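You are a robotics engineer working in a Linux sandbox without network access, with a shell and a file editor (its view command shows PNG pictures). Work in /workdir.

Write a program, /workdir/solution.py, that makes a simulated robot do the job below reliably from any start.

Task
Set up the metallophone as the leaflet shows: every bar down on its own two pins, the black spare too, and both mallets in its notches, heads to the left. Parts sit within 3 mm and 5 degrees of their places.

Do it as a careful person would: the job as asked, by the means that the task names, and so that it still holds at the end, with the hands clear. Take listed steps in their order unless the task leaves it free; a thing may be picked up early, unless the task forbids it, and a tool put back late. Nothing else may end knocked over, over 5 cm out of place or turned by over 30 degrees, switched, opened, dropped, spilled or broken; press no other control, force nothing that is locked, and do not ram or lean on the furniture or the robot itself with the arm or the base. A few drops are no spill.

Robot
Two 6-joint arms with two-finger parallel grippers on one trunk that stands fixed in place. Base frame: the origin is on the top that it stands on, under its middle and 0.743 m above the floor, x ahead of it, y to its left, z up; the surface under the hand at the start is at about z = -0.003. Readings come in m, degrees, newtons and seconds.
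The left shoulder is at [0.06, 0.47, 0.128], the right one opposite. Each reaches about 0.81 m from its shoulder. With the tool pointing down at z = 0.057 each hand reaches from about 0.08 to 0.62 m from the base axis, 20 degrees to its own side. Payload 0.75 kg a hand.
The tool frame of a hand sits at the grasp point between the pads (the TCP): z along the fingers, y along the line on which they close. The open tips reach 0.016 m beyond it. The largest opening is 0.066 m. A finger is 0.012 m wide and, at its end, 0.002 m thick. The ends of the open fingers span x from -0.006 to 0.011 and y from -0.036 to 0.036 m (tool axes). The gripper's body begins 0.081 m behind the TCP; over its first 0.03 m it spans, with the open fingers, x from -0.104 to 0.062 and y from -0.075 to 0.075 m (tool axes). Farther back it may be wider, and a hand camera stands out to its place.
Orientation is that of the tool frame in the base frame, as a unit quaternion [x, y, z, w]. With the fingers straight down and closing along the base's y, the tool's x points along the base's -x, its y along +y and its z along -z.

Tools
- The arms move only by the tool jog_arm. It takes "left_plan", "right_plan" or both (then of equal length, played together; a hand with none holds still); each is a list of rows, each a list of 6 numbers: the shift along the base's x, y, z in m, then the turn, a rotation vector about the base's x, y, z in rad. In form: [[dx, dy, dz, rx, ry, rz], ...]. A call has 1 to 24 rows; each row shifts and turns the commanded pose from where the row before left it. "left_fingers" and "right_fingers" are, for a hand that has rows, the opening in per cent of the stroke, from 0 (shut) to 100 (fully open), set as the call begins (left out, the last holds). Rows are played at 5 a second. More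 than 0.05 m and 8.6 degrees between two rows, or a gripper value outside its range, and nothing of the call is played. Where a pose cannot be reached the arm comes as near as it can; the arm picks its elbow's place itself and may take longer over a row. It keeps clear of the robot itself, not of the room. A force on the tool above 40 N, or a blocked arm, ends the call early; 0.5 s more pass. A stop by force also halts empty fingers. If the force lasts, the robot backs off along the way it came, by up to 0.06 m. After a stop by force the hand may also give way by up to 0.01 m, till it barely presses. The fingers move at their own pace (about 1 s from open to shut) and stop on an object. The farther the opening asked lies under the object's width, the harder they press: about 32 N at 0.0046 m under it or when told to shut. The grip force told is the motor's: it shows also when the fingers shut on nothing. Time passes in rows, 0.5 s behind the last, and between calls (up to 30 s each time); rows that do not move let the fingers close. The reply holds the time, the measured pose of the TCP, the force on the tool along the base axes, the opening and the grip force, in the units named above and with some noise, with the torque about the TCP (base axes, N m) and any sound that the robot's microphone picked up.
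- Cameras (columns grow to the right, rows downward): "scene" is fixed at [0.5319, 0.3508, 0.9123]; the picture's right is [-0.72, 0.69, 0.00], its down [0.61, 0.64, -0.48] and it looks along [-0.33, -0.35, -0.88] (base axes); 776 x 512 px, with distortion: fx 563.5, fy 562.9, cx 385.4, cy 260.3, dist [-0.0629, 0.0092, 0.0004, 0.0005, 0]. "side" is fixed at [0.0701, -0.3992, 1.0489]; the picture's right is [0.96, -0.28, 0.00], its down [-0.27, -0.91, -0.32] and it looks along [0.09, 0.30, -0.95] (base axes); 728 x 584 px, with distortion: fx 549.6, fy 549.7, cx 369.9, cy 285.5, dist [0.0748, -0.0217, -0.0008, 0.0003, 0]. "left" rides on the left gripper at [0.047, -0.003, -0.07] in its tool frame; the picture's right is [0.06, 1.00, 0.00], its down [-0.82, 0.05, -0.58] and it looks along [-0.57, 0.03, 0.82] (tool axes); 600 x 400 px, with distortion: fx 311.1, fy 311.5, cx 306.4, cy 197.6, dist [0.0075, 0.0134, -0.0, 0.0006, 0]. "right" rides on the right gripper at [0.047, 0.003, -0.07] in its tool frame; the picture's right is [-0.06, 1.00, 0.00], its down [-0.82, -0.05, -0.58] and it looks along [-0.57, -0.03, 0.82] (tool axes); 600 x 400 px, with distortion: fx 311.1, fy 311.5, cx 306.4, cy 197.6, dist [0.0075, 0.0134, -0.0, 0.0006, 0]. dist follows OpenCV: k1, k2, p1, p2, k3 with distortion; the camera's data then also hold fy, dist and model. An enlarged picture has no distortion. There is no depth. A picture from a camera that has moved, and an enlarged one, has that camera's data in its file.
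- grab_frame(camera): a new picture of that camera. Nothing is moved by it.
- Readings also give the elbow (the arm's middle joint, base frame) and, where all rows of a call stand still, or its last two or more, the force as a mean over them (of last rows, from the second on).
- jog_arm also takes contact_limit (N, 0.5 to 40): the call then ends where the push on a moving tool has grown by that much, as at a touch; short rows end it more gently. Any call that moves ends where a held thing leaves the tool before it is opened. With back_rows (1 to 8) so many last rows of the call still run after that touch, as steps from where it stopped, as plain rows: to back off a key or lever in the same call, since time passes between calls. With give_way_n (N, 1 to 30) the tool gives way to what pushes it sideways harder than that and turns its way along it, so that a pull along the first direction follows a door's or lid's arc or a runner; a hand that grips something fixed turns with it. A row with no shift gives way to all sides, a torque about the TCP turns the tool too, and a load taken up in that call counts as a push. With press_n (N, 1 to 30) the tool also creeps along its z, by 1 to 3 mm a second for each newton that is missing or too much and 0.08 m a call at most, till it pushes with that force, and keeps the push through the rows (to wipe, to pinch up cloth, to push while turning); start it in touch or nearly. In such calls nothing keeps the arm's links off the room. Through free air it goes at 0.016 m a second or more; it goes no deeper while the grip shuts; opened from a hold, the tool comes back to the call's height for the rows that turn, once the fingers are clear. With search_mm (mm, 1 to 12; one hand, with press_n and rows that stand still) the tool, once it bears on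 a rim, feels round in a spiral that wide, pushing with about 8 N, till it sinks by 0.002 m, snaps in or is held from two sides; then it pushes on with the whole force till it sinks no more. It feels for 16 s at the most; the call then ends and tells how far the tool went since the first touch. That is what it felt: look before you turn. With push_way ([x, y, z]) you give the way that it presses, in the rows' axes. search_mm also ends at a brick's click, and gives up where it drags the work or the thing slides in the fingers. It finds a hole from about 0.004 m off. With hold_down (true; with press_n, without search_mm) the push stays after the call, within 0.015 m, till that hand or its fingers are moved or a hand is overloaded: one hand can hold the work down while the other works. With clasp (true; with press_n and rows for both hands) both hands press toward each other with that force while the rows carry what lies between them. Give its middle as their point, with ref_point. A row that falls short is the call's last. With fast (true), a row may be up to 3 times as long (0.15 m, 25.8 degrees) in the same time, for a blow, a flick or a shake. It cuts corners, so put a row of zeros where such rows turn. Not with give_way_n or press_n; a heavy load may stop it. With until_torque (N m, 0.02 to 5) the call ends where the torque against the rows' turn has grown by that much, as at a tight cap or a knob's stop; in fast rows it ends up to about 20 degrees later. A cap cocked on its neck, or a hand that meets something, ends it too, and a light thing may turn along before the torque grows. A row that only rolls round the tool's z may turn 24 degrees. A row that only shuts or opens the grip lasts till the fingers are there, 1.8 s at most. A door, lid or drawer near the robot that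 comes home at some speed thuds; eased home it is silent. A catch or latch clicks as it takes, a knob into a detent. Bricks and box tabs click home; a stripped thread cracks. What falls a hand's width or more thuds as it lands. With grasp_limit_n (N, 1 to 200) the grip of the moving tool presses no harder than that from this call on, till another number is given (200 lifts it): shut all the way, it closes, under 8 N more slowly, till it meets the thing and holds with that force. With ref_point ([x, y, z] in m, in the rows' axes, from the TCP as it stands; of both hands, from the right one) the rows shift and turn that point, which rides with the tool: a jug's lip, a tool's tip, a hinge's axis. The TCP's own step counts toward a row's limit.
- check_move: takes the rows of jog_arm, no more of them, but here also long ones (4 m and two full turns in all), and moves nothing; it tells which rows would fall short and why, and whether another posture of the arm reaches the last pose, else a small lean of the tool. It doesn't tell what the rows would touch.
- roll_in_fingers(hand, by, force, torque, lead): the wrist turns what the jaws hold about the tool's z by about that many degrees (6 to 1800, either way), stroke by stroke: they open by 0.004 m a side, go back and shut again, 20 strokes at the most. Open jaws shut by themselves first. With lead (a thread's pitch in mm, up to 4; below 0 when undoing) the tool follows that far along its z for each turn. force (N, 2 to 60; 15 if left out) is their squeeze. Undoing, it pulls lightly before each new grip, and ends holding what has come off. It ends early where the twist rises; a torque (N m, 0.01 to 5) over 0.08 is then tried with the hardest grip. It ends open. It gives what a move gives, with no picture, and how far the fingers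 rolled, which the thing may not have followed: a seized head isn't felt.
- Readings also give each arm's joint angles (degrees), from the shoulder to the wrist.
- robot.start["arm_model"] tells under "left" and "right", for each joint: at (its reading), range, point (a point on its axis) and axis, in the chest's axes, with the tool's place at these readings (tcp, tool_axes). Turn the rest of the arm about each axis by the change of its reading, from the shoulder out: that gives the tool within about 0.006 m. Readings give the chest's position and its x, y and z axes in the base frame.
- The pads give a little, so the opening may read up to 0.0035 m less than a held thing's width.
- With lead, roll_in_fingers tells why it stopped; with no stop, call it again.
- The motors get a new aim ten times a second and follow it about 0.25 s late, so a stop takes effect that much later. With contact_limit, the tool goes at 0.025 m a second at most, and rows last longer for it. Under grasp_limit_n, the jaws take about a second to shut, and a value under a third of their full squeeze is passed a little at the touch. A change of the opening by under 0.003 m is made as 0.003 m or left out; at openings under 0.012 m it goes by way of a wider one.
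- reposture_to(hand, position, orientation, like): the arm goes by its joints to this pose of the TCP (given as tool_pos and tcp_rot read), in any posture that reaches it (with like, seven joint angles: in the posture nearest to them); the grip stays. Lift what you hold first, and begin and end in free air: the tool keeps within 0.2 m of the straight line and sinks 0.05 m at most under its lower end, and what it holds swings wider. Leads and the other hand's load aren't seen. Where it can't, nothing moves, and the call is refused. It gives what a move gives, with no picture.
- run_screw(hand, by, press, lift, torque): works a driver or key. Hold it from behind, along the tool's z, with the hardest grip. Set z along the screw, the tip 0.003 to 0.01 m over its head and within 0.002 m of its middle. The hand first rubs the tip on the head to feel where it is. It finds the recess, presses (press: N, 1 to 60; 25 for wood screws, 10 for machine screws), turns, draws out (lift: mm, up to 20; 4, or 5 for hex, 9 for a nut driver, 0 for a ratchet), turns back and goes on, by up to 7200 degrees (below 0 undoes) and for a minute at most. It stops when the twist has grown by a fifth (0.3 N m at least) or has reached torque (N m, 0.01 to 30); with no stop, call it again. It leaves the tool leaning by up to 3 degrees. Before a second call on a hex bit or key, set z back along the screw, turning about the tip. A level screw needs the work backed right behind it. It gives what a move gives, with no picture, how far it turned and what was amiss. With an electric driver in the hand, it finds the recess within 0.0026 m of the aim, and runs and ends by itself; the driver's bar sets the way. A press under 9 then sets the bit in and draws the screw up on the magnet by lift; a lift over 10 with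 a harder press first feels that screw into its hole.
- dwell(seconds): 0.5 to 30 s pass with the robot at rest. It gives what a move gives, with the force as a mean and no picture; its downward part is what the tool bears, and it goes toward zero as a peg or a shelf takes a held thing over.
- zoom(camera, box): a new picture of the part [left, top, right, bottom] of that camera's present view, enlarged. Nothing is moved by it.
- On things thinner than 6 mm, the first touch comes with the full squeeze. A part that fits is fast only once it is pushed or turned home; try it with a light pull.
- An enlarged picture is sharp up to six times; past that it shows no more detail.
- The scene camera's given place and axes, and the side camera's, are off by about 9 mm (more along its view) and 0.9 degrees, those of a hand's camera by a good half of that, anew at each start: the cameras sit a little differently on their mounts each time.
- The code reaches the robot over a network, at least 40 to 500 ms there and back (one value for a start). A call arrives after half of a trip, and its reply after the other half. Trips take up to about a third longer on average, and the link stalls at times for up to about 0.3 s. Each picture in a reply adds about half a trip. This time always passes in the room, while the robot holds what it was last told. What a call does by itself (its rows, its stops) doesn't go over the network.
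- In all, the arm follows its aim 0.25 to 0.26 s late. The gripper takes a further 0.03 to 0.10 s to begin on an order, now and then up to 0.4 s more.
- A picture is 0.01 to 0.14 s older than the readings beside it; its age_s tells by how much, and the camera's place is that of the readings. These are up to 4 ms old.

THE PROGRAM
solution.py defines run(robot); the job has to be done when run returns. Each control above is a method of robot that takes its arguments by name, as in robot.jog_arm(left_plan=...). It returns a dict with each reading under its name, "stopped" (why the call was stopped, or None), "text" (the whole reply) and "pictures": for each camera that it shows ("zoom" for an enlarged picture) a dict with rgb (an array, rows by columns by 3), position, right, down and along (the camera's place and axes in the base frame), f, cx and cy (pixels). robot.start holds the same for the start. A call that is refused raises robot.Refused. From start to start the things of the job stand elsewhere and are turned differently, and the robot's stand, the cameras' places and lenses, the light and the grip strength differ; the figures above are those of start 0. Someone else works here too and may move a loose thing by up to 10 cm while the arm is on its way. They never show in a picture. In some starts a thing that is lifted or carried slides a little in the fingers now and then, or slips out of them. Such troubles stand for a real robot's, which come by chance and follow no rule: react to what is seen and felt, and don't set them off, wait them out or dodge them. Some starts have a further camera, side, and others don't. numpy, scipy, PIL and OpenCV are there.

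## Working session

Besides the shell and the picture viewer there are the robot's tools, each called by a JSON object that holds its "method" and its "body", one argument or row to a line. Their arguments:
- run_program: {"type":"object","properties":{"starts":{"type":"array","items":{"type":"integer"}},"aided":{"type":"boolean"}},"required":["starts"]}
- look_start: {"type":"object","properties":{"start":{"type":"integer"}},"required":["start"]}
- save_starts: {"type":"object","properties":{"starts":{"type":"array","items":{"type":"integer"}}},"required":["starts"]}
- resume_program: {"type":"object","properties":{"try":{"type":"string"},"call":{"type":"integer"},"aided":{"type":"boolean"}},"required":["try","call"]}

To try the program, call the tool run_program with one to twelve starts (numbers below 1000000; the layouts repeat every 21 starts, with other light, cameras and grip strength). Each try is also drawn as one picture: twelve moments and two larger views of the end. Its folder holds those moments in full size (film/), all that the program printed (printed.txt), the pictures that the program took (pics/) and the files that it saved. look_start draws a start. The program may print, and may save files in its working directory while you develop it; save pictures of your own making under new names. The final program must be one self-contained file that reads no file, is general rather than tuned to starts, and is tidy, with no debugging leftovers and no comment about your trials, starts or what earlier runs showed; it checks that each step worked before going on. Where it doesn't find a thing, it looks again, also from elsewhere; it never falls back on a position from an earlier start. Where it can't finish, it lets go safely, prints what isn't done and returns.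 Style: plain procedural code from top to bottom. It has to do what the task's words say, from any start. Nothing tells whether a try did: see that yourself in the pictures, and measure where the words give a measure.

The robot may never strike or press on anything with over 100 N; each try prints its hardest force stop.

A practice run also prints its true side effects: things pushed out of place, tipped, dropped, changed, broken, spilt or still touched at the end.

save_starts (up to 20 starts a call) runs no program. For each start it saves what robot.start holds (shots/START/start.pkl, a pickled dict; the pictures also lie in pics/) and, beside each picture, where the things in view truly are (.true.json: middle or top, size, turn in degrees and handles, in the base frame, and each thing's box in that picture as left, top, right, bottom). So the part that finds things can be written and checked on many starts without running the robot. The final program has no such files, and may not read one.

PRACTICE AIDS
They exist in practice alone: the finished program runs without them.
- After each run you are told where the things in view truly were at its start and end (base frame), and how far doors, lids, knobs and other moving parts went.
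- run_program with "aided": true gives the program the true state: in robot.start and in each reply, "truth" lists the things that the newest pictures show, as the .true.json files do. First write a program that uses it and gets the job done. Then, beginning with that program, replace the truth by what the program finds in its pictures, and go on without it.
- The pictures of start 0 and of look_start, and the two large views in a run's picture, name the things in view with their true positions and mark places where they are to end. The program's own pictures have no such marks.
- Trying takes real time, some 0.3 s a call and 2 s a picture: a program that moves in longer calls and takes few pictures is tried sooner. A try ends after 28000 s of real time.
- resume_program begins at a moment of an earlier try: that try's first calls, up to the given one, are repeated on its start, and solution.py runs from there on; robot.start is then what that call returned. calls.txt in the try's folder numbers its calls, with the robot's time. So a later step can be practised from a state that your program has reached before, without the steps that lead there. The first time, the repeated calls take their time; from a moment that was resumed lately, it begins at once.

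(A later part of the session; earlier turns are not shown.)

```bash
cd /workdir && sed -n 1,420p solution.py
```

```text
"""Sets up the metallophone: the spare bar, the bars from long to short, then the two mallets."""
from itertools import cycle, islice, product
from types import SimpleNamespace

import cv2
import numpy as np
from scipy.optimize import linear_sum_assignment
from scipy.spatial.transform import Rotation

MM = 0.001
DEG = np.pi / 180
UP = np.array([0.0, 0.0, 1.0])


# ---------------------------------------------------------------- poses

def pose(position=(0, 0, 0), rotation=None):
    T = np.eye(4)
    T[:3, 3] = position
    if rotation is not None:
        T[:3, :3] = rotation
    return T


def turn(vector):
    return Rotation.from_rotvec(vector).as_matrix()


def turn_of(R):
    return Rotation.from_matrix(R[:3, :3]).as_rotvec()


def flat(x, y, z, yaw=0.0):
    return pose((x, y, z), turn(UP * yaw))


def inv(T):
    return pose(-T[:3, :3].T @ T[:3, 3], T[:3, :3].T)


def moved(T, points):
    return np.asarray(points) @ T[:3, :3].T + T[:3, 3]


def shifted(T, shift):
    return pose(T[:3, 3] + shift, T[:3, :3])


def rolled(T, degrees):
    """A pose turned about its own y."""
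    return T @ pose(rotation=turn((0, degrees * DEG, 0)))


def level(T):
    """A pose turned about its own y till its x is level."""
    across = unit(np.cross(T[:3, 1], UP))
    return pose(T[:3, 3], np.array([across, T[:3, 1], np.cross(across, T[:3, 1])]).T)


def yaw_of(T):
    return np.arctan2(T[1, 0], T[0, 0])


def wrap(angle):
    return (angle + np.pi) % (2 * np.pi) - np.pi


def unit(v):
    return v / (norm(v)[..., None] + 1e-12)


def dot(a, b):
    return np.einsum('...i,...i->...', a, b)


def norm(v):
    return np.sqrt(dot(v, v))


def twist(d):
    """The pose change for six numbers: a shift and a rotation vector."""
    return pose(d[:3], turn(d[3:]))


def twist_of(T):
    return np.r_[T[:3, 3], turn_of(T)]


def carry(T):
    """The matrix that takes a twist given in the axes of T to the axes that T is given in."""
    A = np.zeros((6, 6))
    A[:3, :3] = A[3:, 3:] = T[:3, :3]
    A[:3, 3:] = np.cross(T[:3, 3], T[:3, :3].T).T
    return A


def doubt(shift, tilt, about=None):
    """Covariance of a pose: shifts in mm and turns in degrees, along and about the axes of a pose."""
    sigma = np.r_[np.ones(3) * shift * MM, np.ones(3) * tilt * DEG]
    A = np.eye(6) if about is None else carry(about)
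    return A @ np.diag(sigma ** 2) @ A.T


# ---------------------------------------------------------------- shapes of the things (sizes in mm)

COLOURS = {'red': (175, 35, 38), 'orange': (215, 105, 35), 'yellow': (205, 165, 35), 'green': (45, 125, 50),
           'teal': (35, 135, 135), 'blue': (35, 65, 150), 'purple': (95, 45, 135), 'black': (38, 38, 38),
           'wood': (165, 120, 75), 'felt': (95, 35, 36), 'pin': (24, 24, 24), 'table': (195, 185, 160),
           'shade': (105, 80, 55), 'ball': (30, 70, 150), 'stick': (205, 160, 105)}
GLOSSY = ['red', 'orange', 'yellow', 'green', 'teal', 'blue', 'purple', 'black', 'ball']
SCALE = list(zip(GLOSSY, 'CDEFGAB'))
PITCH, LONGEST, SHORTER, BAR_LINE = 27.0, 172.0, 6.5, 27.0
BAR_WIDTH, BAR_THICK, HOLE, NODE = 20.0, 5.0, 3.0, 0.276
BOARD, FELT, PIN_HEIGHT = 10.0, 42.7, 15.0
SPARE_SEAT, SPARE_LENGTH = (112.0, 104.0, 22.6), 114.0
NOTCH_BLOCKS, NOTCH_LINE, NOTCH_APART, NOTCH_FLOOR, NOTCH_TOP = (-75.0, 85.0), -88.5, 15.5, 24.0, 31.3
HEAD, STICK, STICK_END, HEAD_SEAT = 10.7, 3.35, 233.0, -110.0
FINGER = np.array([(13.5, 14.4, -13.4), (7.4, 1.9, 16.1), (7.4, 0.2, 16.1), (-2.3, 0.05, 15.8), (-15.8, 3.8, -21.4)]) * MM


def solid(kind, centre, half, colour, trust=1.0, slant=0.0, taper=1.0):
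    """A box, an upright rod, a lying stick, a ball or a hole; trust is the weight of its edges in a fit."""
    A = np.diag(np.asarray(half, float) * MM)
    A[1, 0] = slant * A[0, 0]
    if kind == 'stick':
        kind, A = 'rod', A[:, [2, 0, 1]]
    return SimpleNamespace(kind=kind, c=np.asarray(centre, float) * MM, A=A, colour=colour, trust=trust, taper=taper)


def block(x, y, half_x, half_y, foot, top, colour, trust, slant=0.0):
    return solid('box', (x, y, (foot + top) / 2), (half_x, half_y, (top - foot) / 2), colour, trust, slant)


def placed(shape, T, trust=1.0):
    return [SimpleNamespace(**{**vars(s), 'c': moved(T, s.c), 'A': T[:3, :3] @ s.A, 'trust': s.trust * trust}) for s in shape]


def distance_to(shape, points):
    """How far points are from the nearest solid of a shape; below 0 inside one."""
    best = np.full(points.shape[:-1], 1.0)
    for s in shape:
        if s.kind != 'hole':
            B = np.linalg.inv(s.A)
            beyond = (np.abs((points - s.c) @ B.T) - 1) / norm(B)
            best = np.minimum(best, norm(beyond.clip(0)) + beyond.max(-1).clip(None, 0))
    return best


def bar_shape(colour, length):
    """A bar about its middle: x across it, y along it and toward the top of its letter."""
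    half = np.array((BAR_WIDTH, length, BAR_THICK)) / 2
    holes = [solid('hole', (0, side * NODE * length, half[2]), (HOLE, HOLE, 2 * half[2]), colour, 2.5) for side in (-1, 1)]
    return [solid('box', (0, 0, 0), half, colour)] + holes


def mallet_shape():
    """A mallet about the middle of its head, the stick along y."""
    return [solid('ball', (0, 0, 0), (HEAD, HEAD, HEAD), 'ball', 2.0),
            solid('stick', (0, (STICK_END + HEAD) / 2, 0), (STICK, (STICK_END - HEAD) / 2, STICK), 'stick', 0.15)]


def pin_shape(x, y, foot):
    return [solid('rod', (x, y, foot + 5.75), (1.8, 1.8, 5.75), 'pin'),
            solid('rod', (x, y, foot + PIN_HEIGHT - 1.75), (1.8, 1.8, 1.75), 'pin', taper=0.45)]


def frame_shape():
    """The frame over the middle of its foot: x from the long bars to the short ones, y away from the player."""
    parts = [block(0, 0, 189.7, 117.7, 0, BOARD, 'wood', 0.4)]
    for side in (-1, 1):
        y, slant = BAR_LINE + side * NODE * (LONGEST - 6 * SHORTER), -side * NODE * SHORTER / PITCH
        parts += [block(0, y, 180, 6, BOARD, FELT - 2.7, 'wood', 0, slant),
                  block(0, y, 180, 4.85, FELT - 2.7, FELT, 'felt', 1, slant),
                  block(side * 176, BAR_LINE, 5, 36.7 - side * 11.7, BOARD, 38, 'wood', 0)]
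        for x in PITCH * np.arange(-6, 7):
            parts += pin_shape(x, y + slant * x, FELT)
        x, y, top = np.add(SPARE_SEAT, (side * NODE * SPARE_LENGTH, 0, 0))
        parts += [block(x, y, 5.7, 9.7, BOARD, top, 'felt', 0.7)] + pin_shape(x, y, top)
    for x in NOTCH_BLOCKS:
        parts.append(block(x, NOTCH_LINE, 4.85, 28.25, BOARD, NOTCH_FLOOR, 'wood', 0.5))
        for y, half in ((0, 11.25), (-24.2, 4.05), (24.2, 4.05)):
            parts.append(block(x, NOTCH_LINE + y, 4.85, half, NOTCH_FLOOR, NOTCH_TOP, 'wood', 0.5))
    return parts


def finger_outline(width):
    """The edges by which the hand's camera sees the two fingers, in the tool's axes."""
    parts = []
    for side in (-1, 1):
        points = (FINGER + (0, width / 2, 0)) * (1, side, 1)
        for a, b, out in zip(points, points[1:], ((1, 0, 1), (1, 0, 1), (0, -side, 0), (0, -side, 0))):
            A = np.array([out, np.cross(out, b - a), (b - a) / 2]).T
            parts.append(SimpleNamespace(kind='line', c=(a + b) / 2, A=A, colour='pin', trust=1.0, taper=1.0))
    return parts


def on_axis(*places):
    return np.array([(0, y, 0) for y in places]) * MM


def make_part(name, seat, **facts):
    """A part lies along its y. Its keys are the points that must meet the seat, which takes it from the height entry.

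    play is how far across and along a seated part may seem to be from the middle of its seat; sinks is how far it may
    sink into the pads of the fingers, and release is how far these open at its seat.
    """
    return SimpleNamespace(name=name, seat=seat, T=None, score=0.0, rest=None, ruled_out=[], missed=[], goes=0,
                           strayed_from=None, face_down=False, turnings=0, **facts)


def make_bar(name, colour, letter, length, seat, yaw):
    return make_part(name, flat(*np.add(seat, (0, 0, BAR_THICK / 2)) * MM, yaw), is_bar=True, colour=colour, letter=letter,
                     length=length * MM, width=BAR_WIDTH * MM, thick=BAR_THICK * MM, belly=BAR_THICK / 2 * MM,
                     shape=bar_shape(colour, length), play=(2.6 * MM, 2.6 * MM), sinks=2.2 * MM, release=25 * MM,
                     ends=on_axis(-length / 2, length / 2), keys=on_axis(-NODE * length, NODE * length), entry=PIN_HEIGHT * MM)


def make_mallet(name, side):
    seat = flat(*np.array((HEAD_SEAT, NOTCH_LINE + side * NOTCH_APART, NOTCH_FLOOR + STICK)) * MM, -np.pi / 2)
    return make_part(name, seat, is_bar=False, colour='ball', width=2 * STICK * MM, thick=2 * STICK * MM, belly=HEAD * MM,
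                     shape=mallet_shape(), play=(2.7 * MM, 0.02), sinks=5 * MM, release=19 * MM, ends=on_axis(-HEAD, STICK_END),
                     keys=on_axis(*np.subtract(NOTCH_BLOCKS, HEAD_SEAT)), entry=(NOTCH_TOP - NOTCH_FLOOR) * MM)


def leaflet_steps():
    """The parts in the leaflet's order, each with its seat in the frame's axes."""
    parts = [make_bar('spare black bar', 'black', 'F#', SPARE_LENGTH, SPARE_SEAT, -np.pi / 2)]
    for k in range(13):
        colour, letter = SCALE[k % 7]
        name = ('long ' if k < 7 else 'short ') + colour + ' bar'
        parts.append(make_bar(name, colour, letter, LONGEST - k * SHORTER, ((k - 6) * PITCH, BAR_LINE, FELT + 0.3), 0.0))
    return parts + [make_mallet('first mallet', 1), make_mallet('second mallet', -1)]


# ---------------------------------------------------------------- fitting shapes to a picture

OPPONENT = np.array([[0.2, 0.2, 0.2], [0.707, -0.707, 0.0], [0.408, 0.408, -0.816]], np.float32)
PALER = np.float32(0.58 * np.eye(3) + 0.14)
BOX_EDGES = np.array([np.roll([[[0, 0, 1], [a, 0, 0], [0, b, 0]]], k, axis=2)[0]
                      for k in range(3) for a in (-1, 1) for b in (-1, 1)], float)


def tone(rgb):
    """Brightness and two hue axes; differences of these don't depend on exposure or colour cast."""
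    return np.log(np.asarray(rgb, np.float32) + 14) @ OPPONENT.T


def view_of(picture):
    """A picture with its camera; pale holds the tones of its colours mixed with grey, in which grain shows less."""
    R = Rotation.from_matrix(np.array([picture['right'], picture['down'], picture['along']]).T).as_matrix()
    rgb = np.asarray(picture['rgb'], np.float32)
    return SimpleNamespace(T=pose(picture['position'], R), rgb=rgb, tone=tone(rgb), pale=tone(rgb @ PALER),
                           f=np.array([picture['f'], picture.get('fy', picture['f'])]),
                           centre=np.array([picture['cx'], picture['cy']]),
                           dist=np.array(picture.get('dist', np.zeros(5))), size=np.array(rgb.shape[1::-1]),
                           hidden=np.zeros(rgb.shape[:2], np.uint8))


def project(view, points):
    """Pixels of points given in the camera's axes."""
    depth = np.maximum(points[..., 2], 0.005)
    x, y = np.clip(points[..., 0] / depth, -2, 2), np.clip(points[..., 1] / depth, -2, 2)
    k1, k2, p1, p2, k3, fx, fy, cx, cy = np.r_[view.dist, view.f, view.centre].tolist()
    r2 = np.minimum(x * x + y * y, 2.0)
    gain = 1 + r2 * (k1 + r2 * (k2 + r2 * k3)) + 2 * (p1 * y + p2 * x)
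    return np.stack([(x * gain + p2 * r2) * fx + cx, (y * gain + p1 * r2) * fy + cy], -1)


def sample(image, pixels):
    """An image's values at an array of pixels with two or more dimensions."""
    grid = pixels.reshape(pixels.shape[0], -1, 2).astype(np.float32)
    values = cv2.remap(image, grid, None, cv2.INTER_LINEAR, borderMode=cv2.BORDER_REPLICATE)
    return values.reshape(pixels.shape[:-1] + image.shape[2:])


def in_sight(view, pixels, margin=3):
    (width, height), x, y = view.size, pixels[..., 0], pixels[..., 1]
    inside = (x > margin) & (y > margin) & (x < width - 1 - margin) & (y < height - 1 - margin)
    return inside & (view.hidden[(y * inside + 0.5).astype(int), (x * inside + 0.5).astype(int)] == 0)


def outline(s):
    """The edges of a solid given in the camera's axes: rows of start, end, outward way, and whether it is a crease."""
    if s.kind == 'box':
        along, one, two = (BOX_EDGES[:, k] @ s.A.T for k in range(3))
        middle = s.c + one + two
        normals = [unit(BOX_EDGES[:, k] @ np.linalg.inv(s.A)) for k in (1, 2)]
        front = [dot(n, unit(middle)) < -0.02 for n in normals]
        out = np.where(front[0][:, None], two, one)
        keep = front[0] | front[1]
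        return (middle - along)[keep], (middle + along)[keep], unit(out)[keep], (front[0] & front[1])[keep]
    radius, axis = norm(s.A[:, 0]), s.A[:, 2]
    if s.kind == 'line':
        return (s.c - axis)[None], (s.c + axis)[None], unit(s.A.T[:1]), np.zeros(1, bool)
    if s.kind == 'rod':
        across = unit(np.cross(axis, s.c))
        out = np.array([across, -across])
        return s.c - axis + out * radius, s.c + axis + out * radius * s.taper, out, np.zeros(2, bool)
    if s.kind == 'ball':
        a = unit(np.cross(s.c, [0.3, 1, 0]))
        b = unit(np.cross(s.c, a))
        radius /= np.sqrt(max(1 - (radius / norm(s.c)) ** 2, 0.1))
    else:
        a, b = unit(s.A[:, 0]), unit(s.A[:, 1])
    angle = np.linspace(0, 2 * np.pi, 17)[:, None]
    ring = np.cos(angle) * a + np.sin(angle) * b
    out = unit(ring[1:] + ring[:-1]) * (1 if s.kind == 'ball' else -1)
    ring = s.c + ring * radius * 1.015
    start, end = ring[:-1], ring[1:]
    if s.kind == 'hole':
        lower = (start + end) / 2 - axis
        shows = norm(lower * (s.c @ axis / (lower @ axis))[:, None] - s.c) < 0.75 * radius
        start, end, out = np.r_[start, start[shows] - axis], np.r_[end, end[shows] - axis], np.r_[out, out[shows]]
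    return start, end, out, np.zeros(len(out), bool)


def first_hit(solids, rays, skip):
    """For rays from the camera: the solid that each meets first (-1 for none), and at what multiple of its length."""
    best, which = np.full(len(rays), np.inf), np.full(len(rays), -1)
    for k, s in enumerate(solids):
        if s.kind in ('hole', 'line'):
            continue
        B = np.linalg.inv(s.A * ([0.85, 0.85, 1] if s.kind == 'rod' else 0.8 if s.kind == 'ball' else 1))
        origin, way = -B @ s.c[:, None], B @ rays.T + 1e-12
        a, b = (-1 - origin) / way, (1 - origin) / way
        near, far = np.minimum(a, b).max(0), np.maximum(a, b).min(0)
        hit = (near < far) & (near > 0) & (near < best) & (skip != k)
        for hole in solids[k + 1:k + 3]:
            if hole.kind == 'hole':
                hit[hit] = norm(rays[hit] * near[hit, None] - hole.c) > norm(hole.A[:, 0])
        best[hit], which[hit] = near[hit], k
    return which, best


def edge_points(view, T, shape, others, ground):
    """Points on the visible edges of a shape at T (camera's axes), with the change of tone expected across each."""
    solids = placed(shape, T) + list(others)
    rows = []
    for k, s in enumerate(solids[:len(shape)]):
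        if s.trust > 0 and not (s.kind == 'hole' and s.A[:, 2] @ s.c > 0):
            edges = outline(s)
            rows.append(np.c_[edges + (np.full(len(edges[0]), k),)])
    rows = np.concatenate(rows)
    start, end = rows[:, 0:3], rows[:, 3:6]
    span = norm(end - start) * view.f[0] / np.maximum((start[:, 2] + end[:, 2]) / 2, 0.06) / 5
    count = np.clip(np.round(span), 1, 150).astype(int)
    index = np.repeat(np.arange(len(rows)), count)
    share = (np.arange(len(index)) - np.repeat(np.cumsum(count) - count, count) + 0.5) / count[index]
    points = start[index] + share[:, None] * (end - start)[index]
    pixels = project(view, points)
    keep = in_sight(view, pixels) & (points[:, 2] > 0.02)
    points, pixels, index = points[keep], pixels[keep], index[keep]
    along, out, crease, owner = unit(end - start)[index], rows[index, 6:9], rows[index, 9] > 0, rows[index, 10].astype(int)
    tangent = project(view, points + along * MM) - pixels
    normal = unit(tangent[:, ::-1] * [1, -1])
    normal *= np.sign(np.sum(normal * (project(view, points + out * MM) - pixels), 1) + 1e-12)[:, None]
    step = np.c_[normal * points[:, 2:] / view.f * 1.5, np.zeros(len(points))]
    is_hole = np.array([s.kind == 'hole' for s in solids])[owner]
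    skip = np.where(is_hole, np.where(np.array([s.kind == 'box' for s in solids])[owner - 1], owner - 1, owner - 2), owner)
    _, inner = first_hit(solids, points - step, skip)
    behind, outer = first_hit(solids, points + step, skip)
    tones = tone([COLOURS[s.colour] for s in solids] + [COLOURS[ground]])
    change = tones[behind] - tones[owner]
    free = is_hole | np.array([s.colour == 'stick' for s in solids])[owner]
    glossy = np.array([s.colour in GLOSSY for s in solids])[owner]
    plain = ~free & (crease | (norm(change) < 0.05))
    weight = np.array([s.trust for s in solids])[owner] * np.clip(span / count, 0.2, 1)[index]
    slack = 1 - 1.5 * MM / norm(points)
    keep = (inner > slack) & (outer > 1 - 4 * MM / norm(points)) & (norm(tangent) > 0.15 * view.f[0] * MM / points[:, 2])
    keep &= ~plain | (np.array([s.colour == 'wood' for s in solids])[owner])
    change[plain] = [1, 0, 0]
    return SimpleNamespace(points=points[keep], pixels=pixels[keep], normal=normal[keep], change=unit(change[keep]),
                           plain=plain[keep], anyhow=np.float32(np.where(free, 0.8, 0.5 * glossy)[keep]),
                           long=norm(end - start)[index][keep] > 0.05, owner=owner[keep],
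                           weight=(weight * np.where(plain, 0.4, 1))[keep])


def some_of(edges, chosen):
    return SimpleNamespace(**{key: value[chosen] for key, value in vars(edges).items()})


def agreement(steps, edges):
    """How well tone steps (points, ..., 3) match those expected; a crease may step either way, some edges anyhow."""
    shape = (-1,) + (1,) * (steps.ndim - 2)
    size, along = norm(steps), dot(steps, edges.change.reshape(shape + (3,)))
    along = np.where(edges.plain.reshape(shape), np.abs(along), np.maximum(along, 0))
    return np.maximum(edges.anyhow.reshape(shape) * size, along * along / (size + 1e-6))


def find_edges(view, edges, reach):
    """For each edge point: how far along its normal the matching edge lies in the picture, and how clear it is.

    Tones tell which edge it is; the plain pixel values tell where, since blur doesn't shift their steepest place.
    """
    offsets = np.arange(-reach - 2, reach + 2.01, 0.5)
    line = edges.pixels[:, None] + offsets[:, None] * edges.normal[:, None]
    side = edges.normal[:, None, ::-1] * [1, -1]
    profile = sum(sample(view.rgb, line + k * side) for k in (-1.5, -0.5, 0.5, 1.5)) / 4
    profile = (profile[:, :-2] + profile[:, 1:-1] + profile[:, 2:]) / 3
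    steps = tone(profile[:, 4:]) - tone(profile[:, :-4])
    match, offsets = agreement(steps, edges), offsets[3:-3]
    steep = match * norm(profile[:, 4:] - profile[:, :-4]) / (norm(steps) + 1e-6)
    peak = (steep[:, 1:-1] >= steep[:, 2:]) & (steep[:, 1:-1] > steep[:, :-2])
    merit = peak * np.sqrt(match[:, 1:-1]) * np.exp(-0.5 * (offsets[1:-1] / reach) ** 2)
    at, row = merit.argmax(1) + 1, np.arange(len(match))
    before, top, after = steep[row, at - 1], steep[row, at], steep[row, at + 1]
    fine = np.clip(0.25 * (before - after) / np.minimum(before - 2 * top + after, -1e-9), -0.25, 0.25)
    return offsets[at] + fine, np.clip((match[row, at] - 0.015) / 0.06, 0, 1) * (merit.max(1) > 0)


def edge_slopes(view, T, edges):
    """How far each edge point goes along its normal (pixels) for a twist of the shape in its own axes."""
    x, y, z = edges.points.T
    n = edges.normal * view.f
    pull = np.c_[n[:, 0] / z, n[:, 1] / z, -(n[:, 0] * x + n[:, 1] * y) / z ** 2] @ T[:3, :3]
    return np.c_[pull, np.cross(moved(inv(T), edges.points), pull)]


def search_pose(view, T, cov, edges, widest):
    """Tries many poses around T, narrowing in on the one at which the picture supports these edges best."""
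```

{"method": "run_program", "body": {
  "starts": [80,96,97,98,99,112,116,121,122,123,124,125]
}}

```text
start 80: the program ran to its end; ended at 1109 s after 502 calls; force stops 0; side effects: none; picture: runs/048_start80/film.png
truly, at the start (base frame, m): metallophone frame middle [0.248, 0.067, 0.025], turned -89.0 degrees; long red bar middle [0.282, 0.376, 0.014], turned -3.0 degrees; long orange bar middle [0.17, -0.228, 0.014], turned -12.0 degrees; long yellow bar middle [0.417, 0.369, 0.014], turned -3.0 degrees; long green bar middle [0.346, -0.266, 0.014], turned -12.0 degrees; long teal bar middle [0.192, 0.38, 0.014], turned -3.0 degrees; long blue bar middle [0.258, -0.247, 0.014], turned -12.0 degrees; long purple bar middle [0.462, 0.366, 0.014], turned -3.0 degrees; short red bar middle [0.302, -0.256, 0.014], turned -12.0 degrees; short orange bar middle [0.327, 0.373, 0.014], turned -3.0 degrees; short yellow bar middle [0.126, -0.219, 0.014], turned -12.0 degrees; short green bar middle [0.39, -0.275, 0.014], turned -12.0 degrees; short teal bar middle [0.237, 0.378, 0.014], turned -3.0 degrees; short blue bar middle [0.22, -0.284, 0.013], turned 165.0 degrees; spare black bar middle [0.372, 0.371, 0.014], turned -3.0 degrees; ball mallet middle [0.443, 0.015, 0.017], turned -82.0 degrees
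truly, at the end (base frame, m): metallophone frame middle [0.249, 0.067, 0.025], turned -89.0 degrees; long red bar middle [0.271, 0.23, 0.042], turned -89.0 degrees; long orange bar middle [0.271, 0.204, 0.042], turned -89.0 degrees; long yellow bar middle [0.274, 0.177, 0.042], turned -88.0 degrees; long green bar middle [0.274, 0.15, 0.042], turned -89.0 degrees; long teal bar middle [0.274, 0.123, 0.042], turned -89.0 degrees; long blue bar middle [0.274, 0.096, 0.042], turned -89.0 degrees; long purple bar middle [0.275, 0.069, 0.042], turned -89.0 degrees; short red bar middle [0.275, 0.042, 0.042], turned -89.0 degrees; short orange bar middle [0.277, 0.015, 0.042], turned -89.0 degrees; short yellow bar middle [0.277, -0.012, 0.042], turned -88.0 degrees; short green bar middle [0.278, -0.039, 0.042], turned -89.0 degrees; short teal bar middle [0.278, -0.066, 0.042], turned -89.0 degrees; short blue bar middle [0.279, -0.094, 0.042], turned -87.0 degrees; spare black bar middle [0.354, -0.041, 0.022], turned -178.0 degrees; ball mallet middle [0.177, 0.064, 0.024], turned -89.0 degrees
The metallophone is set up.

start 96: the program ran to its end; ended at 1303 s after 529 calls; force stops 0; side effects: none; picture: runs/048_start96/film.png
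truly, at the start (base frame, m): metallophone frame middle [0.21, -0.036, 0.028], turned -80.0 degrees; long red bar middle [0.181, 0.29, 0.017], turned 19.0 degrees; long orange bar middle [0.308, -0.353, 0.017], turned -5.0 degrees; long yellow bar middle [0.308, 0.334, 0.017], turned 19.0 degrees; long green bar middle [0.487, -0.369, 0.017], turned -5.0 degrees; long teal bar middle [0.096, 0.261, 0.017], turned 19.0 degrees; long blue bar middle [0.398, -0.361, 0.017], turned -5.0 degrees; long purple bar middle [0.351, 0.349, 0.017], turned 19.0 degrees; short red bar middle [0.443, -0.365, 0.017], turned -5.0 degrees; short orange bar middle [0.223, 0.305, 0.017], turned 19.0 degrees; short yellow bar middle [0.263, -0.349, 0.017], turned -5.0 degrees; short green bar middle [0.532, -0.373, 0.017], turned -5.0 degrees; short teal bar middle [0.138, 0.275, 0.017], turned 19.0 degrees; short blue bar middle [0.353, -0.357, 0.017], turned -5.0 degrees; spare black bar middle [0.266, 0.32, 0.017], turned 19.0 degrees; ball mallet middle [0.369, -0.028, 0.02], turned -80.0 degrees
truly, at the end (base frame, m): metallophone frame middle [0.21, -0.036, 0.028], turned -81.0 degrees; long red bar middle [0.211, 0.13, 0.045], turned -81.0 degrees; long orange bar middle [0.213, 0.103, 0.045], turned -81.0 degrees; long yellow bar middle [0.219, 0.076, 0.045], turned -81.0 degrees; long green bar middle [0.222, 0.049, 0.045], turned -80.0 degrees; long teal bar middle [0.228, 0.023, 0.045], turned -81.0 degrees; long blue bar middle [0.232, -0.004, 0.045], turned -81.0 degrees; long purple bar middle [0.236, -0.03, 0.045], turned -81.0 degrees; short red bar middle [0.24, -0.057, 0.045], turned -81.0 degrees; short orange bar middle [0.246, -0.083, 0.045], turned -81.0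 degrees; short yellow bar middle [0.25, -0.11, 0.045], turned -81.0 degrees; short green bar middle [0.254, -0.137, 0.045], turned -81.0 degrees; short teal bar middle [0.258, -0.163, 0.045], turned -81.0 degrees; short blue bar middle [0.264, -0.191, 0.045], turned -80.0 degrees; spare black bar middle [0.33, -0.128, 0.025], turned -171.0 degrees; ball mallet middle [0.107, -0.054, 0.027], turned -80.0 degrees
The metallophone is set up.

start 97: the program ran to its end; ended at 1264 s after 523 calls; force stops 0; side effects: none; picture: runs/048_start97/film.png
truly, at the start (base frame, m): metallophone frame middle [0.279, -0.034, 0.022], turned -75.0 degrees; long red bar middle [0.19, 0.283, 0.012], turned 11.0 degrees; long orange bar middle [0.338, -0.372, 0.012], turned 25.0 degrees; long yellow bar middle [0.322, 0.31, 0.012], turned 11.0 degrees; long green bar middle [0.501, -0.296, 0.012], turned 25.0 degrees; long teal bar middle [0.102, 0.265, 0.012], turned 11.0 degrees; long blue bar middle [0.419, -0.334, 0.012], turned 25.0 degrees; long purple bar middle [0.366, 0.319, 0.012], turned 11.0 degrees; short red bar middle [0.46, -0.315, 0.012], turned 25.0 degrees; short orange bar middle [0.234, 0.292, 0.012], turned 11.0 degrees; short yellow bar middle [0.297, -0.392, 0.012], turned 25.0 degrees; short green bar middle [0.541, -0.277, 0.012], turned 25.0 degrees; short teal bar middle [0.146, 0.274, 0.012], turned 11.0 degrees; short blue bar middle [0.424, -0.431, -0.001], turned -135.0 degrees; spare black bar middle [0.278, 0.301, 0.012], turned 11.0 degrees; ball mallet middle [0.44, -0.021, 0.014], turned -78.0 degrees
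truly, at the end (base frame, m): metallophone frame middle [0.279, -0.034, 0.022], turned -75.0 degrees; long red bar middle [0.262, 0.13, 0.04], turned -75.0 degrees; long orange bar middle [0.27, 0.104, 0.04], turned -75.0 degrees; long yellow bar middle [0.277, 0.078, 0.04], turned -75.0 degrees; long green bar middle [0.283, 0.052, 0.04], turned -75.0 degrees; long teal bar middle [0.29, 0.026, 0.04], turned -75.0 degrees; long blue bar middle [0.297, -0.001, 0.04], turned -75.0 degrees; long purple bar middle [0.304, -0.027, 0.04], turned -75.0 degrees; short red bar middle [0.31, -0.053, 0.04], turned -75.0 degrees; short orange bar middle [0.319, -0.08, 0.04], turned -75.0 degrees; short yellow bar middle [0.326, -0.104, 0.04], turned -75.0 degrees; short green bar middle [0.332, -0.132, 0.04], turned -75.0 degrees; short teal bar middle [0.34, -0.157, 0.04], turned -75.0 degrees; short blue bar middle [0.346, -0.183, 0.04], turned -75.0 degrees; spare black bar middle [0.407, -0.116, 0.02], turned -165.0 degrees; ball mallet middle [0.178, -0.062, 0.021], turned -75.0 degrees
The metallophone is set up.

start 98: the program ran to its end; ended at 1466 s after 646 calls; force stops 0; side effects: none; picture: runs/048_start98/film.png
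truly, at the start (base frame, m): metallophone frame middle [0.256, -0.08, 0.019], turned -73.0 degrees; long red bar middle [0.275, 0.254, 0.009], turned 22.0 degrees; long orange bar middle [0.345, -0.387, 0.009], turned 10.0 degrees; long yellow bar middle [0.401, 0.304, 0.009], turned 22.0 degrees; long green bar middle [0.523, -0.355, 0.009], turned 10.0 degrees; long teal bar middle [0.192, 0.22, 0.009], turned 22.0 degrees; long blue bar middle [0.434, -0.371, 0.009], turned 10.0 degrees; long purple bar middle [0.442, 0.32, 0.009], turned 22.0 degrees; short red bar middle [0.478, -0.363, 0.009], turned 10.0 degrees; short orange bar middle [0.317, 0.27, 0.009], turned 22.0 degrees; short yellow bar middle [0.301, -0.394, 0.009], turned 10.0 degrees; short green bar middle [0.567, -0.348, 0.009], turned 10.0 degrees; short teal bar middle [0.233, 0.237, 0.009], turned 22.0 degrees; short blue bar middle [0.39, -0.379, 0.009], turned 10.0 degrees; spare black bar middle [0.359, 0.287, 0.009], turned 22.0 degrees; ball mallet middle [0.471, -0.103, 0.011], turned -77.0 degrees
truly, at the end (base frame, m): metallophone frame middle [0.256, -0.08, 0.019], turned -73.0 degrees; long red bar middle [0.235, 0.084, 0.037], turned -73.0 degrees; long orange bar middle [0.242, 0.058, 0.037], turned -73.0 degrees; long yellow bar middle [0.251, 0.032, 0.037], turned -73.0 degrees; long green bar middle [0.259, 0.007, 0.037], turned -73.0 degrees; long teal bar middle [0.267, -0.019, 0.037], turned -73.0 degrees; long blue bar middle [0.273, -0.045, 0.037], turned -73.0 degrees; long purple bar middle [0.281, -0.071, 0.037], turned -73.0 degrees; short red bar middle [0.29, -0.098, 0.037], turned -73.0 degrees; short orange bar middle [0.298, -0.122, 0.037], turned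 -73.0 degrees; short yellow bar middle [0.304, -0.149, 0.037], turned -73.0 degrees; short green bar middle [0.313, -0.175, 0.037], turned -74.0 degrees; short teal bar middle [0.32, -0.2, 0.037], turned -73.0 degrees; short blue bar middle [0.329, -0.227, 0.037], turned -74.0 degrees; spare black bar middle [0.388, -0.157, 0.017], turned -164.0 degrees; ball mallet middle [0.158, -0.11, 0.018], turned -73.0 degrees
The metallophone is set up.

start 99: the program ran to its end; ended at 1199 s after 513 calls; force stops 0; side effects: none; picture: runs/048_start99/film.png
truly, at the start (base frame, m): metallophone frame middle [0.269, -0.062, 0.026], turned 97.0 degrees; long red bar middle [0.398, 0.305, 0.016], turned 10.0 degrees; long orange bar middle [0.398, -0.34, 0.016], turned 10.0 degrees; long yellow bar middle [0.531, 0.328, 0.016], turned 10.0 degrees; long green bar middle [0.576, -0.308, 0.016], turned 10.0 degrees; long teal bar middle [0.31, 0.29, 0.016], turned 10.0 degrees; long blue bar middle [0.487, -0.324, 0.016], turned 10.0 degrees; long purple bar middle [0.576, 0.335, 0.016], turned 10.0 degrees; short red bar middle [0.531, -0.316, 0.016], turned 10.0 degrees; short orange bar middle [0.443, 0.313, 0.016], turned 10.0 degrees; short yellow bar middle [0.354, -0.348, 0.016], turned 10.0 degrees; short green bar middle [0.62, -0.301, 0.016], turned 10.0 degrees; short teal bar middle [0.354, 0.298, 0.016], turned 10.0 degrees; short blue bar middle [0.443, -0.332, 0.016], turned 10.0 degrees; spare black bar middle [0.487, 0.32, 0.016], turned 10.0 degrees; ball mallet middle [0.486, -0.095, 0.019], turned -92.0 degrees
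truly, at the end (base frame, m): metallophone frame middle [0.269, -0.062, 0.026], turned 97.0 degrees; long red bar middle [0.26, -0.227, 0.044], turned 97.0 degrees; long orange bar middle [0.257, -0.2, 0.044], turned 97.0 degrees; long yellow bar middle [0.254, -0.173, 0.044], turned 97.0 degrees; long green bar middle [0.25, -0.146, 0.044], turned 96.0 degrees; long teal bar middle [0.248, -0.12, 0.044], turned 97.0 degrees; long blue bar middle [0.244, -0.092, 0.044], turned 96.0 degrees; long purple bar middle [0.242, -0.065, 0.044], turned 97.0 degrees; short red bar middle [0.24, -0.04, 0.044], turned 97.0 degrees; short orange bar middle [0.236, -0.012, 0.044], turned 97.0 degrees; short yellow bar middle [0.232, 0.014, 0.044], turned 97.0 degrees; short green bar middle [0.229, 0.041, 0.044], turned 97.0 degrees; short teal bar middle [0.227, 0.068, 0.044], turned 97.0 degrees; short blue bar middle [0.223, 0.095, 0.044], turned 96.0 degrees; spare black bar middle [0.152, 0.038, 0.024], turned 7.0 degrees; ball mallet middle [0.341, -0.052, 0.026], turned 96.0 degrees
The metallophone is set up.

start 112: the program ran to its end; ended at 1214 s after 545 calls; force stops 0; side effects: none; picture: runs/048_start112/film.png
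truly, at the start (base frame, m): metallophone frame middle [0.255, -0.053, 0.019], turned -71.0 degrees; long red bar middle [0.195, 0.283, 0.009], turned 22.0 degrees; long orange bar middle [0.216, -0.366, 0.009], turned -16.0 degrees; long yellow bar middle [0.321, 0.332, 0.009], turned 22.0 degrees; long green bar middle [0.389, -0.417, 0.009], turned -16.0 degrees; long teal bar middle [0.112, 0.25, 0.009], turned 22.0 degrees; long blue bar middle [0.303, -0.391, 0.009], turned -16.0 degrees; long purple bar middle [0.363, 0.349, 0.009], turned 22.0 degrees; short red bar middle [0.346, -0.404, 0.009], turned -16.0 degrees; short orange bar middle [0.237, 0.299, 0.009], turned 22.0 degrees; short yellow bar middle [0.173, -0.353, 0.009], turned -16.0 degrees; short green bar middle [0.432, -0.429, 0.009], turned -16.0 degrees; short teal bar middle [0.154, 0.266, 0.009], turned 22.0 degrees; short blue bar middle [0.26, -0.401, 0.007], turned 151.0 degrees; spare black bar middle [0.279, 0.316, 0.009], turned 22.0 degrees; ball mallet middle [0.46, 0.014, 0.011], turned -90.0 degrees
truly, at the end (base frame, m): metallophone frame middle [0.255, -0.053, 0.019], turned -71.0 degrees; long red bar middle [0.227, 0.109, 0.037], turned -72.0 degrees; long orange bar middle [0.236, 0.084, 0.037], turned -71.0 degrees; long yellow bar middle [0.245, 0.058, 0.037], turned -72.0 degrees; long green bar middle [0.254, 0.033, 0.037], turned -71.0 degrees; long teal bar middle [0.263, 0.008, 0.037], turned -71.0 degrees; long blue bar middle [0.27, -0.018, 0.037], turned -71.0 degrees; long purple bar middle [0.28, -0.043, 0.037], turned -71.0 degrees; short red bar middle [0.288, -0.069, 0.037], turned -71.0 degrees; short orange bar middle [0.296, -0.095, 0.037],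 turned -71.0 degrees; short yellow bar middle [0.305, -0.12, 0.037], turned -71.0 degrees; short green bar middle [0.314, -0.146, 0.037], turned -71.0 degrees; short teal bar middle [0.322, -0.171, 0.037], turned -71.0 degrees; short blue bar middle [0.333, -0.198, 0.037], turned -71.0 degrees; spare black bar middle [0.388, -0.125, 0.017], turned -162.0 degrees; ball mallet middle [0.157, -0.089, 0.018], turned -72.0 degrees
Setback: the fingers did not get down beside the long orange bar
The metallophone is set up.

start 116: the program ran to its end; ended at 1495 s after 585 calls; force stops 0; side effects: none; picture: runs/048_start116/film.png
truly, at the start (base frame, m): metallophone frame middle [0.312, -0.025, 0.02], turned -102.0 degrees; long red bar middle [0.312, 0.34, 0.009], turned -15.0 degrees; long orange bar middle [0.41, -0.393, 0.009], turned 18.0 degrees; long yellow bar middle [0.443, 0.305, 0.009], turned -15.0 degrees; long green bar middle [0.581, -0.337, 0.009], turned 18.0 degrees; long teal bar middle [0.225, 0.363, 0.009], turned -15.0 degrees; long blue bar middle [0.496, -0.365, 0.009], turned 18.0 degrees; long purple bar middle [0.486, 0.294, 0.009], turned -15.0 degrees; short red bar middle [0.539, -0.351, 0.009], turned 18.0 degrees; short orange bar middle [0.356, 0.328, 0.009], turned -15.0 degrees; short yellow bar middle [0.367, -0.406, 0.009], turned 18.0 degrees; short green bar middle [0.624, -0.323, 0.009], turned 18.0 degrees; short teal bar middle [0.269, 0.351, 0.009], turned -15.0 degrees; short blue bar middle [0.453, -0.379, 0.009], turned 18.0 degrees; spare black bar middle [0.399, 0.317, 0.009], turned -15.0 degrees; ball mallet middle [0.512, -0.025, 0.012], turned -95.0 degrees
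truly, at the end (base frame, m): metallophone frame middle [0.311, -0.024, 0.02], turned -102.0 degrees; long red bar middle [0.372, 0.129, 0.037], turned -102.0 degrees; long orange bar middle [0.365, 0.103, 0.037], turned -102.0 degrees; long yellow bar middle [0.359, 0.077, 0.037], turned -102.0 degrees; long green bar middle [0.354, 0.05, 0.037], turned -102.0 degrees; long teal bar middle [0.349, 0.024, 0.037], turned -102.0 degrees; long blue bar middle [0.343, -0.003, 0.037], turned -102.0 degrees; long purple bar middle [0.337, -0.029, 0.037], turned -102.0 degrees; short red bar middle [0.332, -0.055, 0.037], turned -102.0 degrees; short orange bar middle [0.326, -0.082, 0.037], turned -102.0 degrees; short yellow bar middle [0.322, -0.109, 0.037], turned -102.0 degrees; short green bar middle [0.315, -0.136, 0.037], turned -102.0 degrees; short teal bar middle [0.311, -0.161, 0.037], turned -102.0 degrees; short blue bar middle [0.305, -0.188, 0.037], turned -102.0 degrees; spare black bar middle [0.39, -0.155, 0.017], turned 169.0 degrees; ball mallet middle [0.21, -0.005, 0.019], turned -102.0 degrees
Setback: the first mallet is out of reach
Setback: the first mallet is out of reach
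Setback: the first mallet is out of reach
Setback: the first mallet is out of reach
Setback: the first mallet is out of reach
Setback: the first mallet is out of reach
Setback: the first mallet is out of reach
Setback: the first mallet is out of reach
Setback: the first mallet is out of reach
The metallophone is set up.

start 121: the program ran to its end; ended at 1229 s after 524 calls; force stops 0; side effects: none; picture: runs/048_start121/film.png
truly, at the start (base frame, m): metallophone frame middle [0.229, 0.093, 0.024], turned -86.0 degrees; long red bar middle [0.283, 0.468, 0.013], turned 4.0 degrees; long orange bar middle [0.177, -0.264, 0.013], turned 6.0 degrees; long yellow bar middle [0.418, 0.478, 0.013], turned 4.0 degrees; long green bar middle [0.356, -0.245, 0.013], turned 6.0 degrees; long teal bar middle [0.193, 0.461, 0.013], turned 4.0 degrees; long blue bar middle [0.267, -0.254, 0.013], turned 6.0 degrees; long purple bar middle [0.463, 0.482, 0.013], turned 4.0 degrees; short red bar middle [0.311, -0.249, 0.013], turned 6.0 degrees; short orange bar middle [0.328, 0.471, 0.013], turned 4.0 degrees; short yellow bar middle [0.132, -0.269, 0.013], turned 6.0 degrees; short green bar middle [0.401, -0.24, 0.013], turned 6.0 degrees; short teal bar middle [0.238, 0.464, 0.013], turned 4.0 degrees; short blue bar middle [0.222, -0.259, 0.013], turned 6.0 degrees; spare black bar middle [0.373, 0.475, 0.013], turned 4.0 degrees; ball mallet middle [0.412, 0.142, 0.016], turned -78.0 degrees
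truly, at the end (base frame, m): metallophone frame middle [0.229, 0.094, 0.024], turned -86.0 degrees; long red bar middle [0.244, 0.258, 0.041], turned -86.0 degrees; long orange bar middle [0.245, 0.231, 0.041], turned -86.0 degrees; long yellow bar middle [0.248, 0.204, 0.041], turned -86.0 degrees; long green bar middle [0.25, 0.177, 0.041], turned -87.0 degrees; long teal bar middle [0.25, 0.15, 0.041], turned -85.0 degrees; long blue bar middle [0.255, 0.123, 0.041], turned -86.0 degrees; long purple bar middle [0.256, 0.097, 0.041], turned -86.0 degrees; short red bar middle [0.257, 0.07, 0.041], turned -86.0 degrees; short orange bar middle [0.26, 0.042, 0.041], turned -85.0 degrees; short yellow bar middle [0.263, 0.016, 0.041], turned -86.0 degrees; short green bar middle [0.263, -0.012, 0.041], turned -86.0 degrees; short teal bar middle [0.267, -0.038, 0.041], turned -86.0 degrees; short blue bar middle [0.269, -0.066, 0.041], turned -85.0 degrees; spare black bar middle [0.341, -0.009, 0.021], turned -175.0 degrees; ball mallet middle [0.156, 0.087, 0.023], turned -86.0 degrees
Setback: the right arm was stopped: stopped in row 8 (right hand): the held thing left the tool; the commanded pose is now the measured one
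Setback: the left arm was stopped: stopped in row 4 (left hand): the held thing left the tool; the commanded pose is now the measured one
The metallophone is set up.

start 122: the program ran to its end; ended at 1189 s after 519 calls; force stops 0; side effects: none; picture: runs/048_start122/film.png
truly, at the start (base frame, m): metallophone frame middle [0.248, 0.067, 0.025], turned -89.0 degrees; long red bar middle [0.282, 0.376, 0.014], turned -3.0 degrees; long orange bar middle [0.17, -0.228, 0.014], turned -12.0 degrees; long yellow bar middle [0.417, 0.369, 0.014], turned -3.0 degrees; long green bar middle [0.346, -0.266, 0.014], turned -12.0 degrees; long teal bar middle [0.192, 0.38, 0.014], turned -3.0 degrees; long blue bar middle [0.258, -0.247, 0.014], turned -12.0 degrees; long purple bar middle [0.462, 0.366, 0.014], turned -3.0 degrees; short red bar middle [0.302, -0.256, 0.014], turned -12.0 degrees; short orange bar middle [0.327, 0.373, 0.014], turned -3.0 degrees; short yellow bar middle [0.126, -0.219, 0.014], turned -12.0 degrees; short green bar middle [0.39, -0.275, 0.014], turned -12.0 degrees; short teal bar middle [0.237, 0.378, 0.014], turned -3.0 degrees; short blue bar middle [0.22, -0.284, 0.013], turned 165.0 degrees; spare black bar middle [0.372, 0.371, 0.014], turned -3.0 degrees; ball mallet middle [0.443, 0.015, 0.017], turned -82.0 degrees
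truly, at the end (base frame, m): metallophone frame middle [0.248, 0.068, 0.025], turned -89.0 degrees; long red bar middle [0.271, 0.231, 0.042], turned -89.0 degrees; long orange bar middle [0.273, 0.204, 0.042], turned -89.0 degrees; long yellow bar middle [0.273, 0.177, 0.042], turned -89.0 degrees; long green bar middle [0.273, 0.15, 0.042], turned -89.0 degrees; long teal bar middle [0.275, 0.124, 0.042], turned -89.0 degrees; long blue bar middle [0.275, 0.097, 0.042], turned -89.0 degrees; long purple bar middle [0.275, 0.069, 0.042], turned -88.0 degrees; short red bar middle [0.277, 0.043, 0.042], turned -89.0 degrees; short orange bar middle [0.276, 0.015, 0.042], turned -88.0 degrees; short yellow bar middle [0.277, -0.011, 0.042], turned -89.0 degrees; short green bar middle [0.279, -0.038, 0.042], turned -89.0 degrees; short teal bar middle [0.279, -0.065, 0.042], turned -89.0 degrees; short blue bar middle [0.28, -0.093, 0.042], turned -88.0 degrees; spare black bar middle [0.355, -0.041, 0.022], turned -178.0 degrees; ball mallet middle [0.176, 0.065, 0.024], turned -89.0 degrees
The metallophone is set up.

start 123: the program ran to its end; ended at 1118 s after 506 calls; force stops 0; side effects: none; picture: runs/048_start123/film.png
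truly, at the start (base frame, m): metallophone frame middle [0.243, -0.021, 0.025], turned -88.0 degrees; long red bar middle [0.17, 0.314, 0.015], turned 19.0 degrees; long orange bar middle [0.392, -0.32, 0.015], turned 11.0 degrees; long yellow bar middle [0.297, 0.358, 0.015], turned 19.0 degrees; long green bar middle [0.569, -0.286, 0.015], turned 11.0 degrees; long teal bar middle [0.085, 0.284, 0.015], turned 19.0 degrees; long blue bar middle [0.48, -0.303, 0.015], turned 11.0 degrees; long purple bar middle [0.34, 0.373, 0.015], turned 19.0 degrees; short red bar middle [0.525, -0.295, 0.015], turned 11.0 degrees; short orange bar middle [0.212, 0.328, 0.015], turned 19.0 degrees; short yellow bar middle [0.348, -0.329, 0.015], turned 11.0 degrees; short green bar middle [0.613, -0.278, 0.015], turned 11.0 degrees; short teal bar middle [0.127, 0.299, 0.015], turned 19.0 degrees; short blue bar middle [0.436, -0.312, 0.015], turned 11.0 degrees; spare black bar middle [0.255, 0.343, 0.015], turned 19.0 degrees; ball mallet middle [0.432, -0.035, 0.017], turned -81.0 degrees
truly, at the end (base frame, m): metallophone frame middle [0.243, -0.021, 0.025], turned -88.0 degrees; long red bar middle [0.265, 0.143, 0.043], turned -88.0 degrees; long orange bar middle [0.265, 0.116, 0.043], turned -88.0 degrees; long yellow bar middle [0.266, 0.089, 0.043], turned -88.0 degrees; long green bar middle [0.267, 0.062, 0.043], turned -88.0 degrees; long teal bar middle [0.268, 0.035, 0.043], turned -88.0 degrees; long blue bar middle [0.268, 0.008, 0.043], turned -88.0 degrees; long purple bar middle [0.27, -0.019, 0.043], turned -88.0 degrees; short red bar middle [0.271, -0.046, 0.043], turned -88.0 degrees; short orange bar middle [0.272, -0.073, 0.043], turned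 -88.0 degrees; short yellow bar middle [0.272, -0.1, 0.043], turned -88.0 degrees; short green bar middle [0.273, -0.127, 0.043], turned -88.0 degrees; short teal bar middle [0.274, -0.154, 0.043], turned -88.0 degrees; short blue bar middle [0.276, -0.182, 0.043], turned -88.0 degrees; spare black bar middle [0.349, -0.13, 0.023], turned -178.0 degrees; ball mallet middle [0.139, -0.026, 0.024], turned -88.0 degrees
The metallophone is set up.

start 124: the program ran to its end; ended at 1371 s after 555 calls; force stops 0; side effects: none; picture: runs/048_start124/film.png
truly, at the start (base frame, m): metallophone frame middle [0.228, -0.076, 0.021], turned -90.0 degrees; long red bar middle [0.18, 0.281, 0.01], turned -8.0 degrees; long orange bar middle [0.244, -0.457, 0.01], turned 24.0 degrees; long yellow bar middle [0.314, 0.263, 0.01], turned -8.0 degrees; long green bar middle [0.409, -0.384, 0.01], turned 24.0 degrees; long teal bar middle [0.091, 0.293, 0.01], turned -8.0 degrees; long blue bar middle [0.327, -0.421, 0.01], turned 24.0 degrees; long purple bar middle [0.358, 0.257, 0.01], turned -8.0 degrees; short red bar middle [0.368, -0.402, 0.01], turned 24.0 degrees; short orange bar middle [0.225, 0.275, 0.01], turned -8.0 degrees; short yellow bar middle [0.203, -0.476, 0.01], turned 24.0 degrees; short green bar middle [0.45, -0.366, 0.01], turned 24.0 degrees; short teal bar middle [0.135, 0.287, 0.01], turned -8.0 degrees; short blue bar middle [0.331, -0.521, -0.003], turned 13.0 degrees; spare black bar middle [0.269, 0.269, 0.01], turned -8.0 degrees; ball mallet middle [0.399, -0.111, 0.013], turned -83.0 degrees
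truly, at the end (base frame, m): metallophone frame middle [0.228, -0.075, 0.021], turned -90.0 degrees; long red bar middle [0.256, 0.088, 0.038], turned -90.0 degrees; long orange bar middle [0.255, 0.061, 0.038], turned -90.0 degrees; long yellow bar middle [0.256, 0.034, 0.038], turned -91.0 degrees; long green bar middle [0.255, 0.007, 0.038], turned -90.0 degrees; long teal bar middle [0.256, -0.02, 0.038], turned -90.0 degrees; long blue bar middle [0.254, -0.047, 0.038], turned -90.0 degrees; long purple bar middle [0.256, -0.074, 0.038], turned -91.0 degrees; short red bar middle [0.256, -0.102, 0.038], turned -90.0 degrees; short orange bar middle [0.256, -0.128, 0.038], turned -91.0 degrees; short yellow bar middle [0.254, -0.155, 0.038], turned -90.0 degrees; short green bar middle [0.254, -0.182, 0.038], turned -90.0 degrees; short teal bar middle [0.254, -0.209, 0.038], turned -91.0 degrees; short blue bar middle [0.254, -0.236, 0.038], turned -90.0 degrees; spare black bar middle [0.331, -0.186, 0.018], turned -180.0 degrees; ball mallet middle [0.125, -0.075, 0.02], turned -90.0 degrees
The metallophone is set up.

start 125: the program ran to its end; ended at 1344 s after 525 calls; force stops 0; side effects: none; picture: runs/048_start125/film.png
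truly, at the start (base frame, m): metallophone frame middle [0.211, -0.027, 0.02], turned -75.0 degrees; long red bar middle [0.065, 0.263, 0.01], turned 27.0 degrees; long orange bar middle [0.315, -0.32, 0.01], turned 7.0 degrees; long yellow bar middle [0.185, 0.326, 0.01], turned 27.0 degrees; long green bar middle [0.494, -0.298, 0.01], turned 7.0 degrees; long teal bar middle [-0.014, 0.222, 0.01], turned 27.0 degrees; long blue bar middle [0.405, -0.309, 0.01], turned 7.0 degrees; long purple bar middle [0.225, 0.346, 0.01], turned 27.0 degrees; short red bar middle [0.449, -0.304, 0.01], turned 7.0 degrees; short orange bar middle [0.105, 0.284, 0.01], turned 27.0 degrees; short yellow bar middle [0.271, -0.325, 0.01], turned 7.0 degrees; short green bar middle [0.539, -0.293, 0.01], turned 7.0 degrees; short teal bar middle [0.025, 0.243, 0.01], turned 27.0 degrees; short blue bar middle [0.36, -0.314, 0.01], turned 7.0 degrees; spare black bar middle [0.145, 0.305, 0.01], turned 27.0 degrees; ball mallet middle [0.352, 0.112, 0.013], turned -75.0 degrees
truly, at the end (base frame, m): metallophone frame middle [0.211, -0.026, 0.02], turned -75.0 degrees; long red bar middle [0.195, 0.138, 0.038], turned -75.0 degrees; long orange bar middle [0.202, 0.113, 0.038], turned -75.0 degrees; long yellow bar middle [0.21, 0.087, 0.038], turned -75.0 degrees; long green bar middle [0.215, 0.06, 0.038], turned -75.0 degrees; long teal bar middle [0.222, 0.034, 0.038], turned -75.0 degrees; long blue bar middle [0.23, 0.008, 0.038], turned -75.0 degrees; long purple bar middle [0.237, -0.018, 0.038], turned -75.0 degrees; short red bar middle [0.244, -0.044, 0.038], turned -75.0 degrees; short orange bar middle [0.25, -0.07, 0.038], turned -75.0 degrees; short yellow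 bar middle [0.258, -0.096, 0.038], turned -75.0 degrees; short green bar middle [0.265, -0.123, 0.038], turned -75.0 degrees; short teal bar middle [0.272, -0.148, 0.038], turned -75.0 degrees; short blue bar middle [0.279, -0.175, 0.038], turned -74.0 degrees; spare black bar middle [0.34, -0.107, 0.018], turned -165.0 degrees; ball mallet middle [0.112, -0.053, 0.02], turned -75.0 degrees
Setback: the right arm was stopped: stopped in row 5 (right hand): the held thing left the tool; the commanded pose is now the measured one
The metallophone is set up.
```

```bash
cd /workdir && python3 ends.py 048 && cat ends.py && ls runs/048_start116 && cat runs/048_start116/printed.txt && cp solution.py old/final_048.py
```

```text
import sys,glob,cv2,numpy as np
run=sys.argv[1]; ims=[]
for d in sorted(glob.glob(f'runs/{run}_start*')):
    f=sorted(glob.glob(d+'/pics/*zoom.png'))[-1]
    im=cv2.imread(f); s=min(640/im.shape[1],520/im.shape[0]); im=cv2.resize(im,None,fx=s,fy=s,interpolation=cv2.INTER_AREA)
    c=np.zeros((520,640,3),np.uint8); c[:im.shape[0],:im.shape[1]]=im[:520,:640]
    cv2.putText(c,d.split('start')[1]+' '+f.split('/')[-1],(5,20),0,0.7,(255,255,255),2); ims.append(c)
for k in range(0,len(ims),6):
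    g=ims[k:k+6]; g+=[np.zeros_like(g[0])]*(6-len(g))
    cv2.imwrite(f'ends{k//6}.png',np.vstack([np.hstack(g[:3]),np.hstack(g[3:])]))
calls.txt
film
film.png
pics
printed.txt
solution.py
Setback: the first mallet is out of reach
Setback: the first mallet is out of reach
Setback: the first mallet is out of reach
Setback: the first mallet is out of reach
Setback: the first mallet is out of reach
Setback: the first mallet is out of reach
Setback: the first mallet is out of reach
Setback: the first mallet is out of reach
Setback: the first mallet is out of reach
The metallophone is set up.
```

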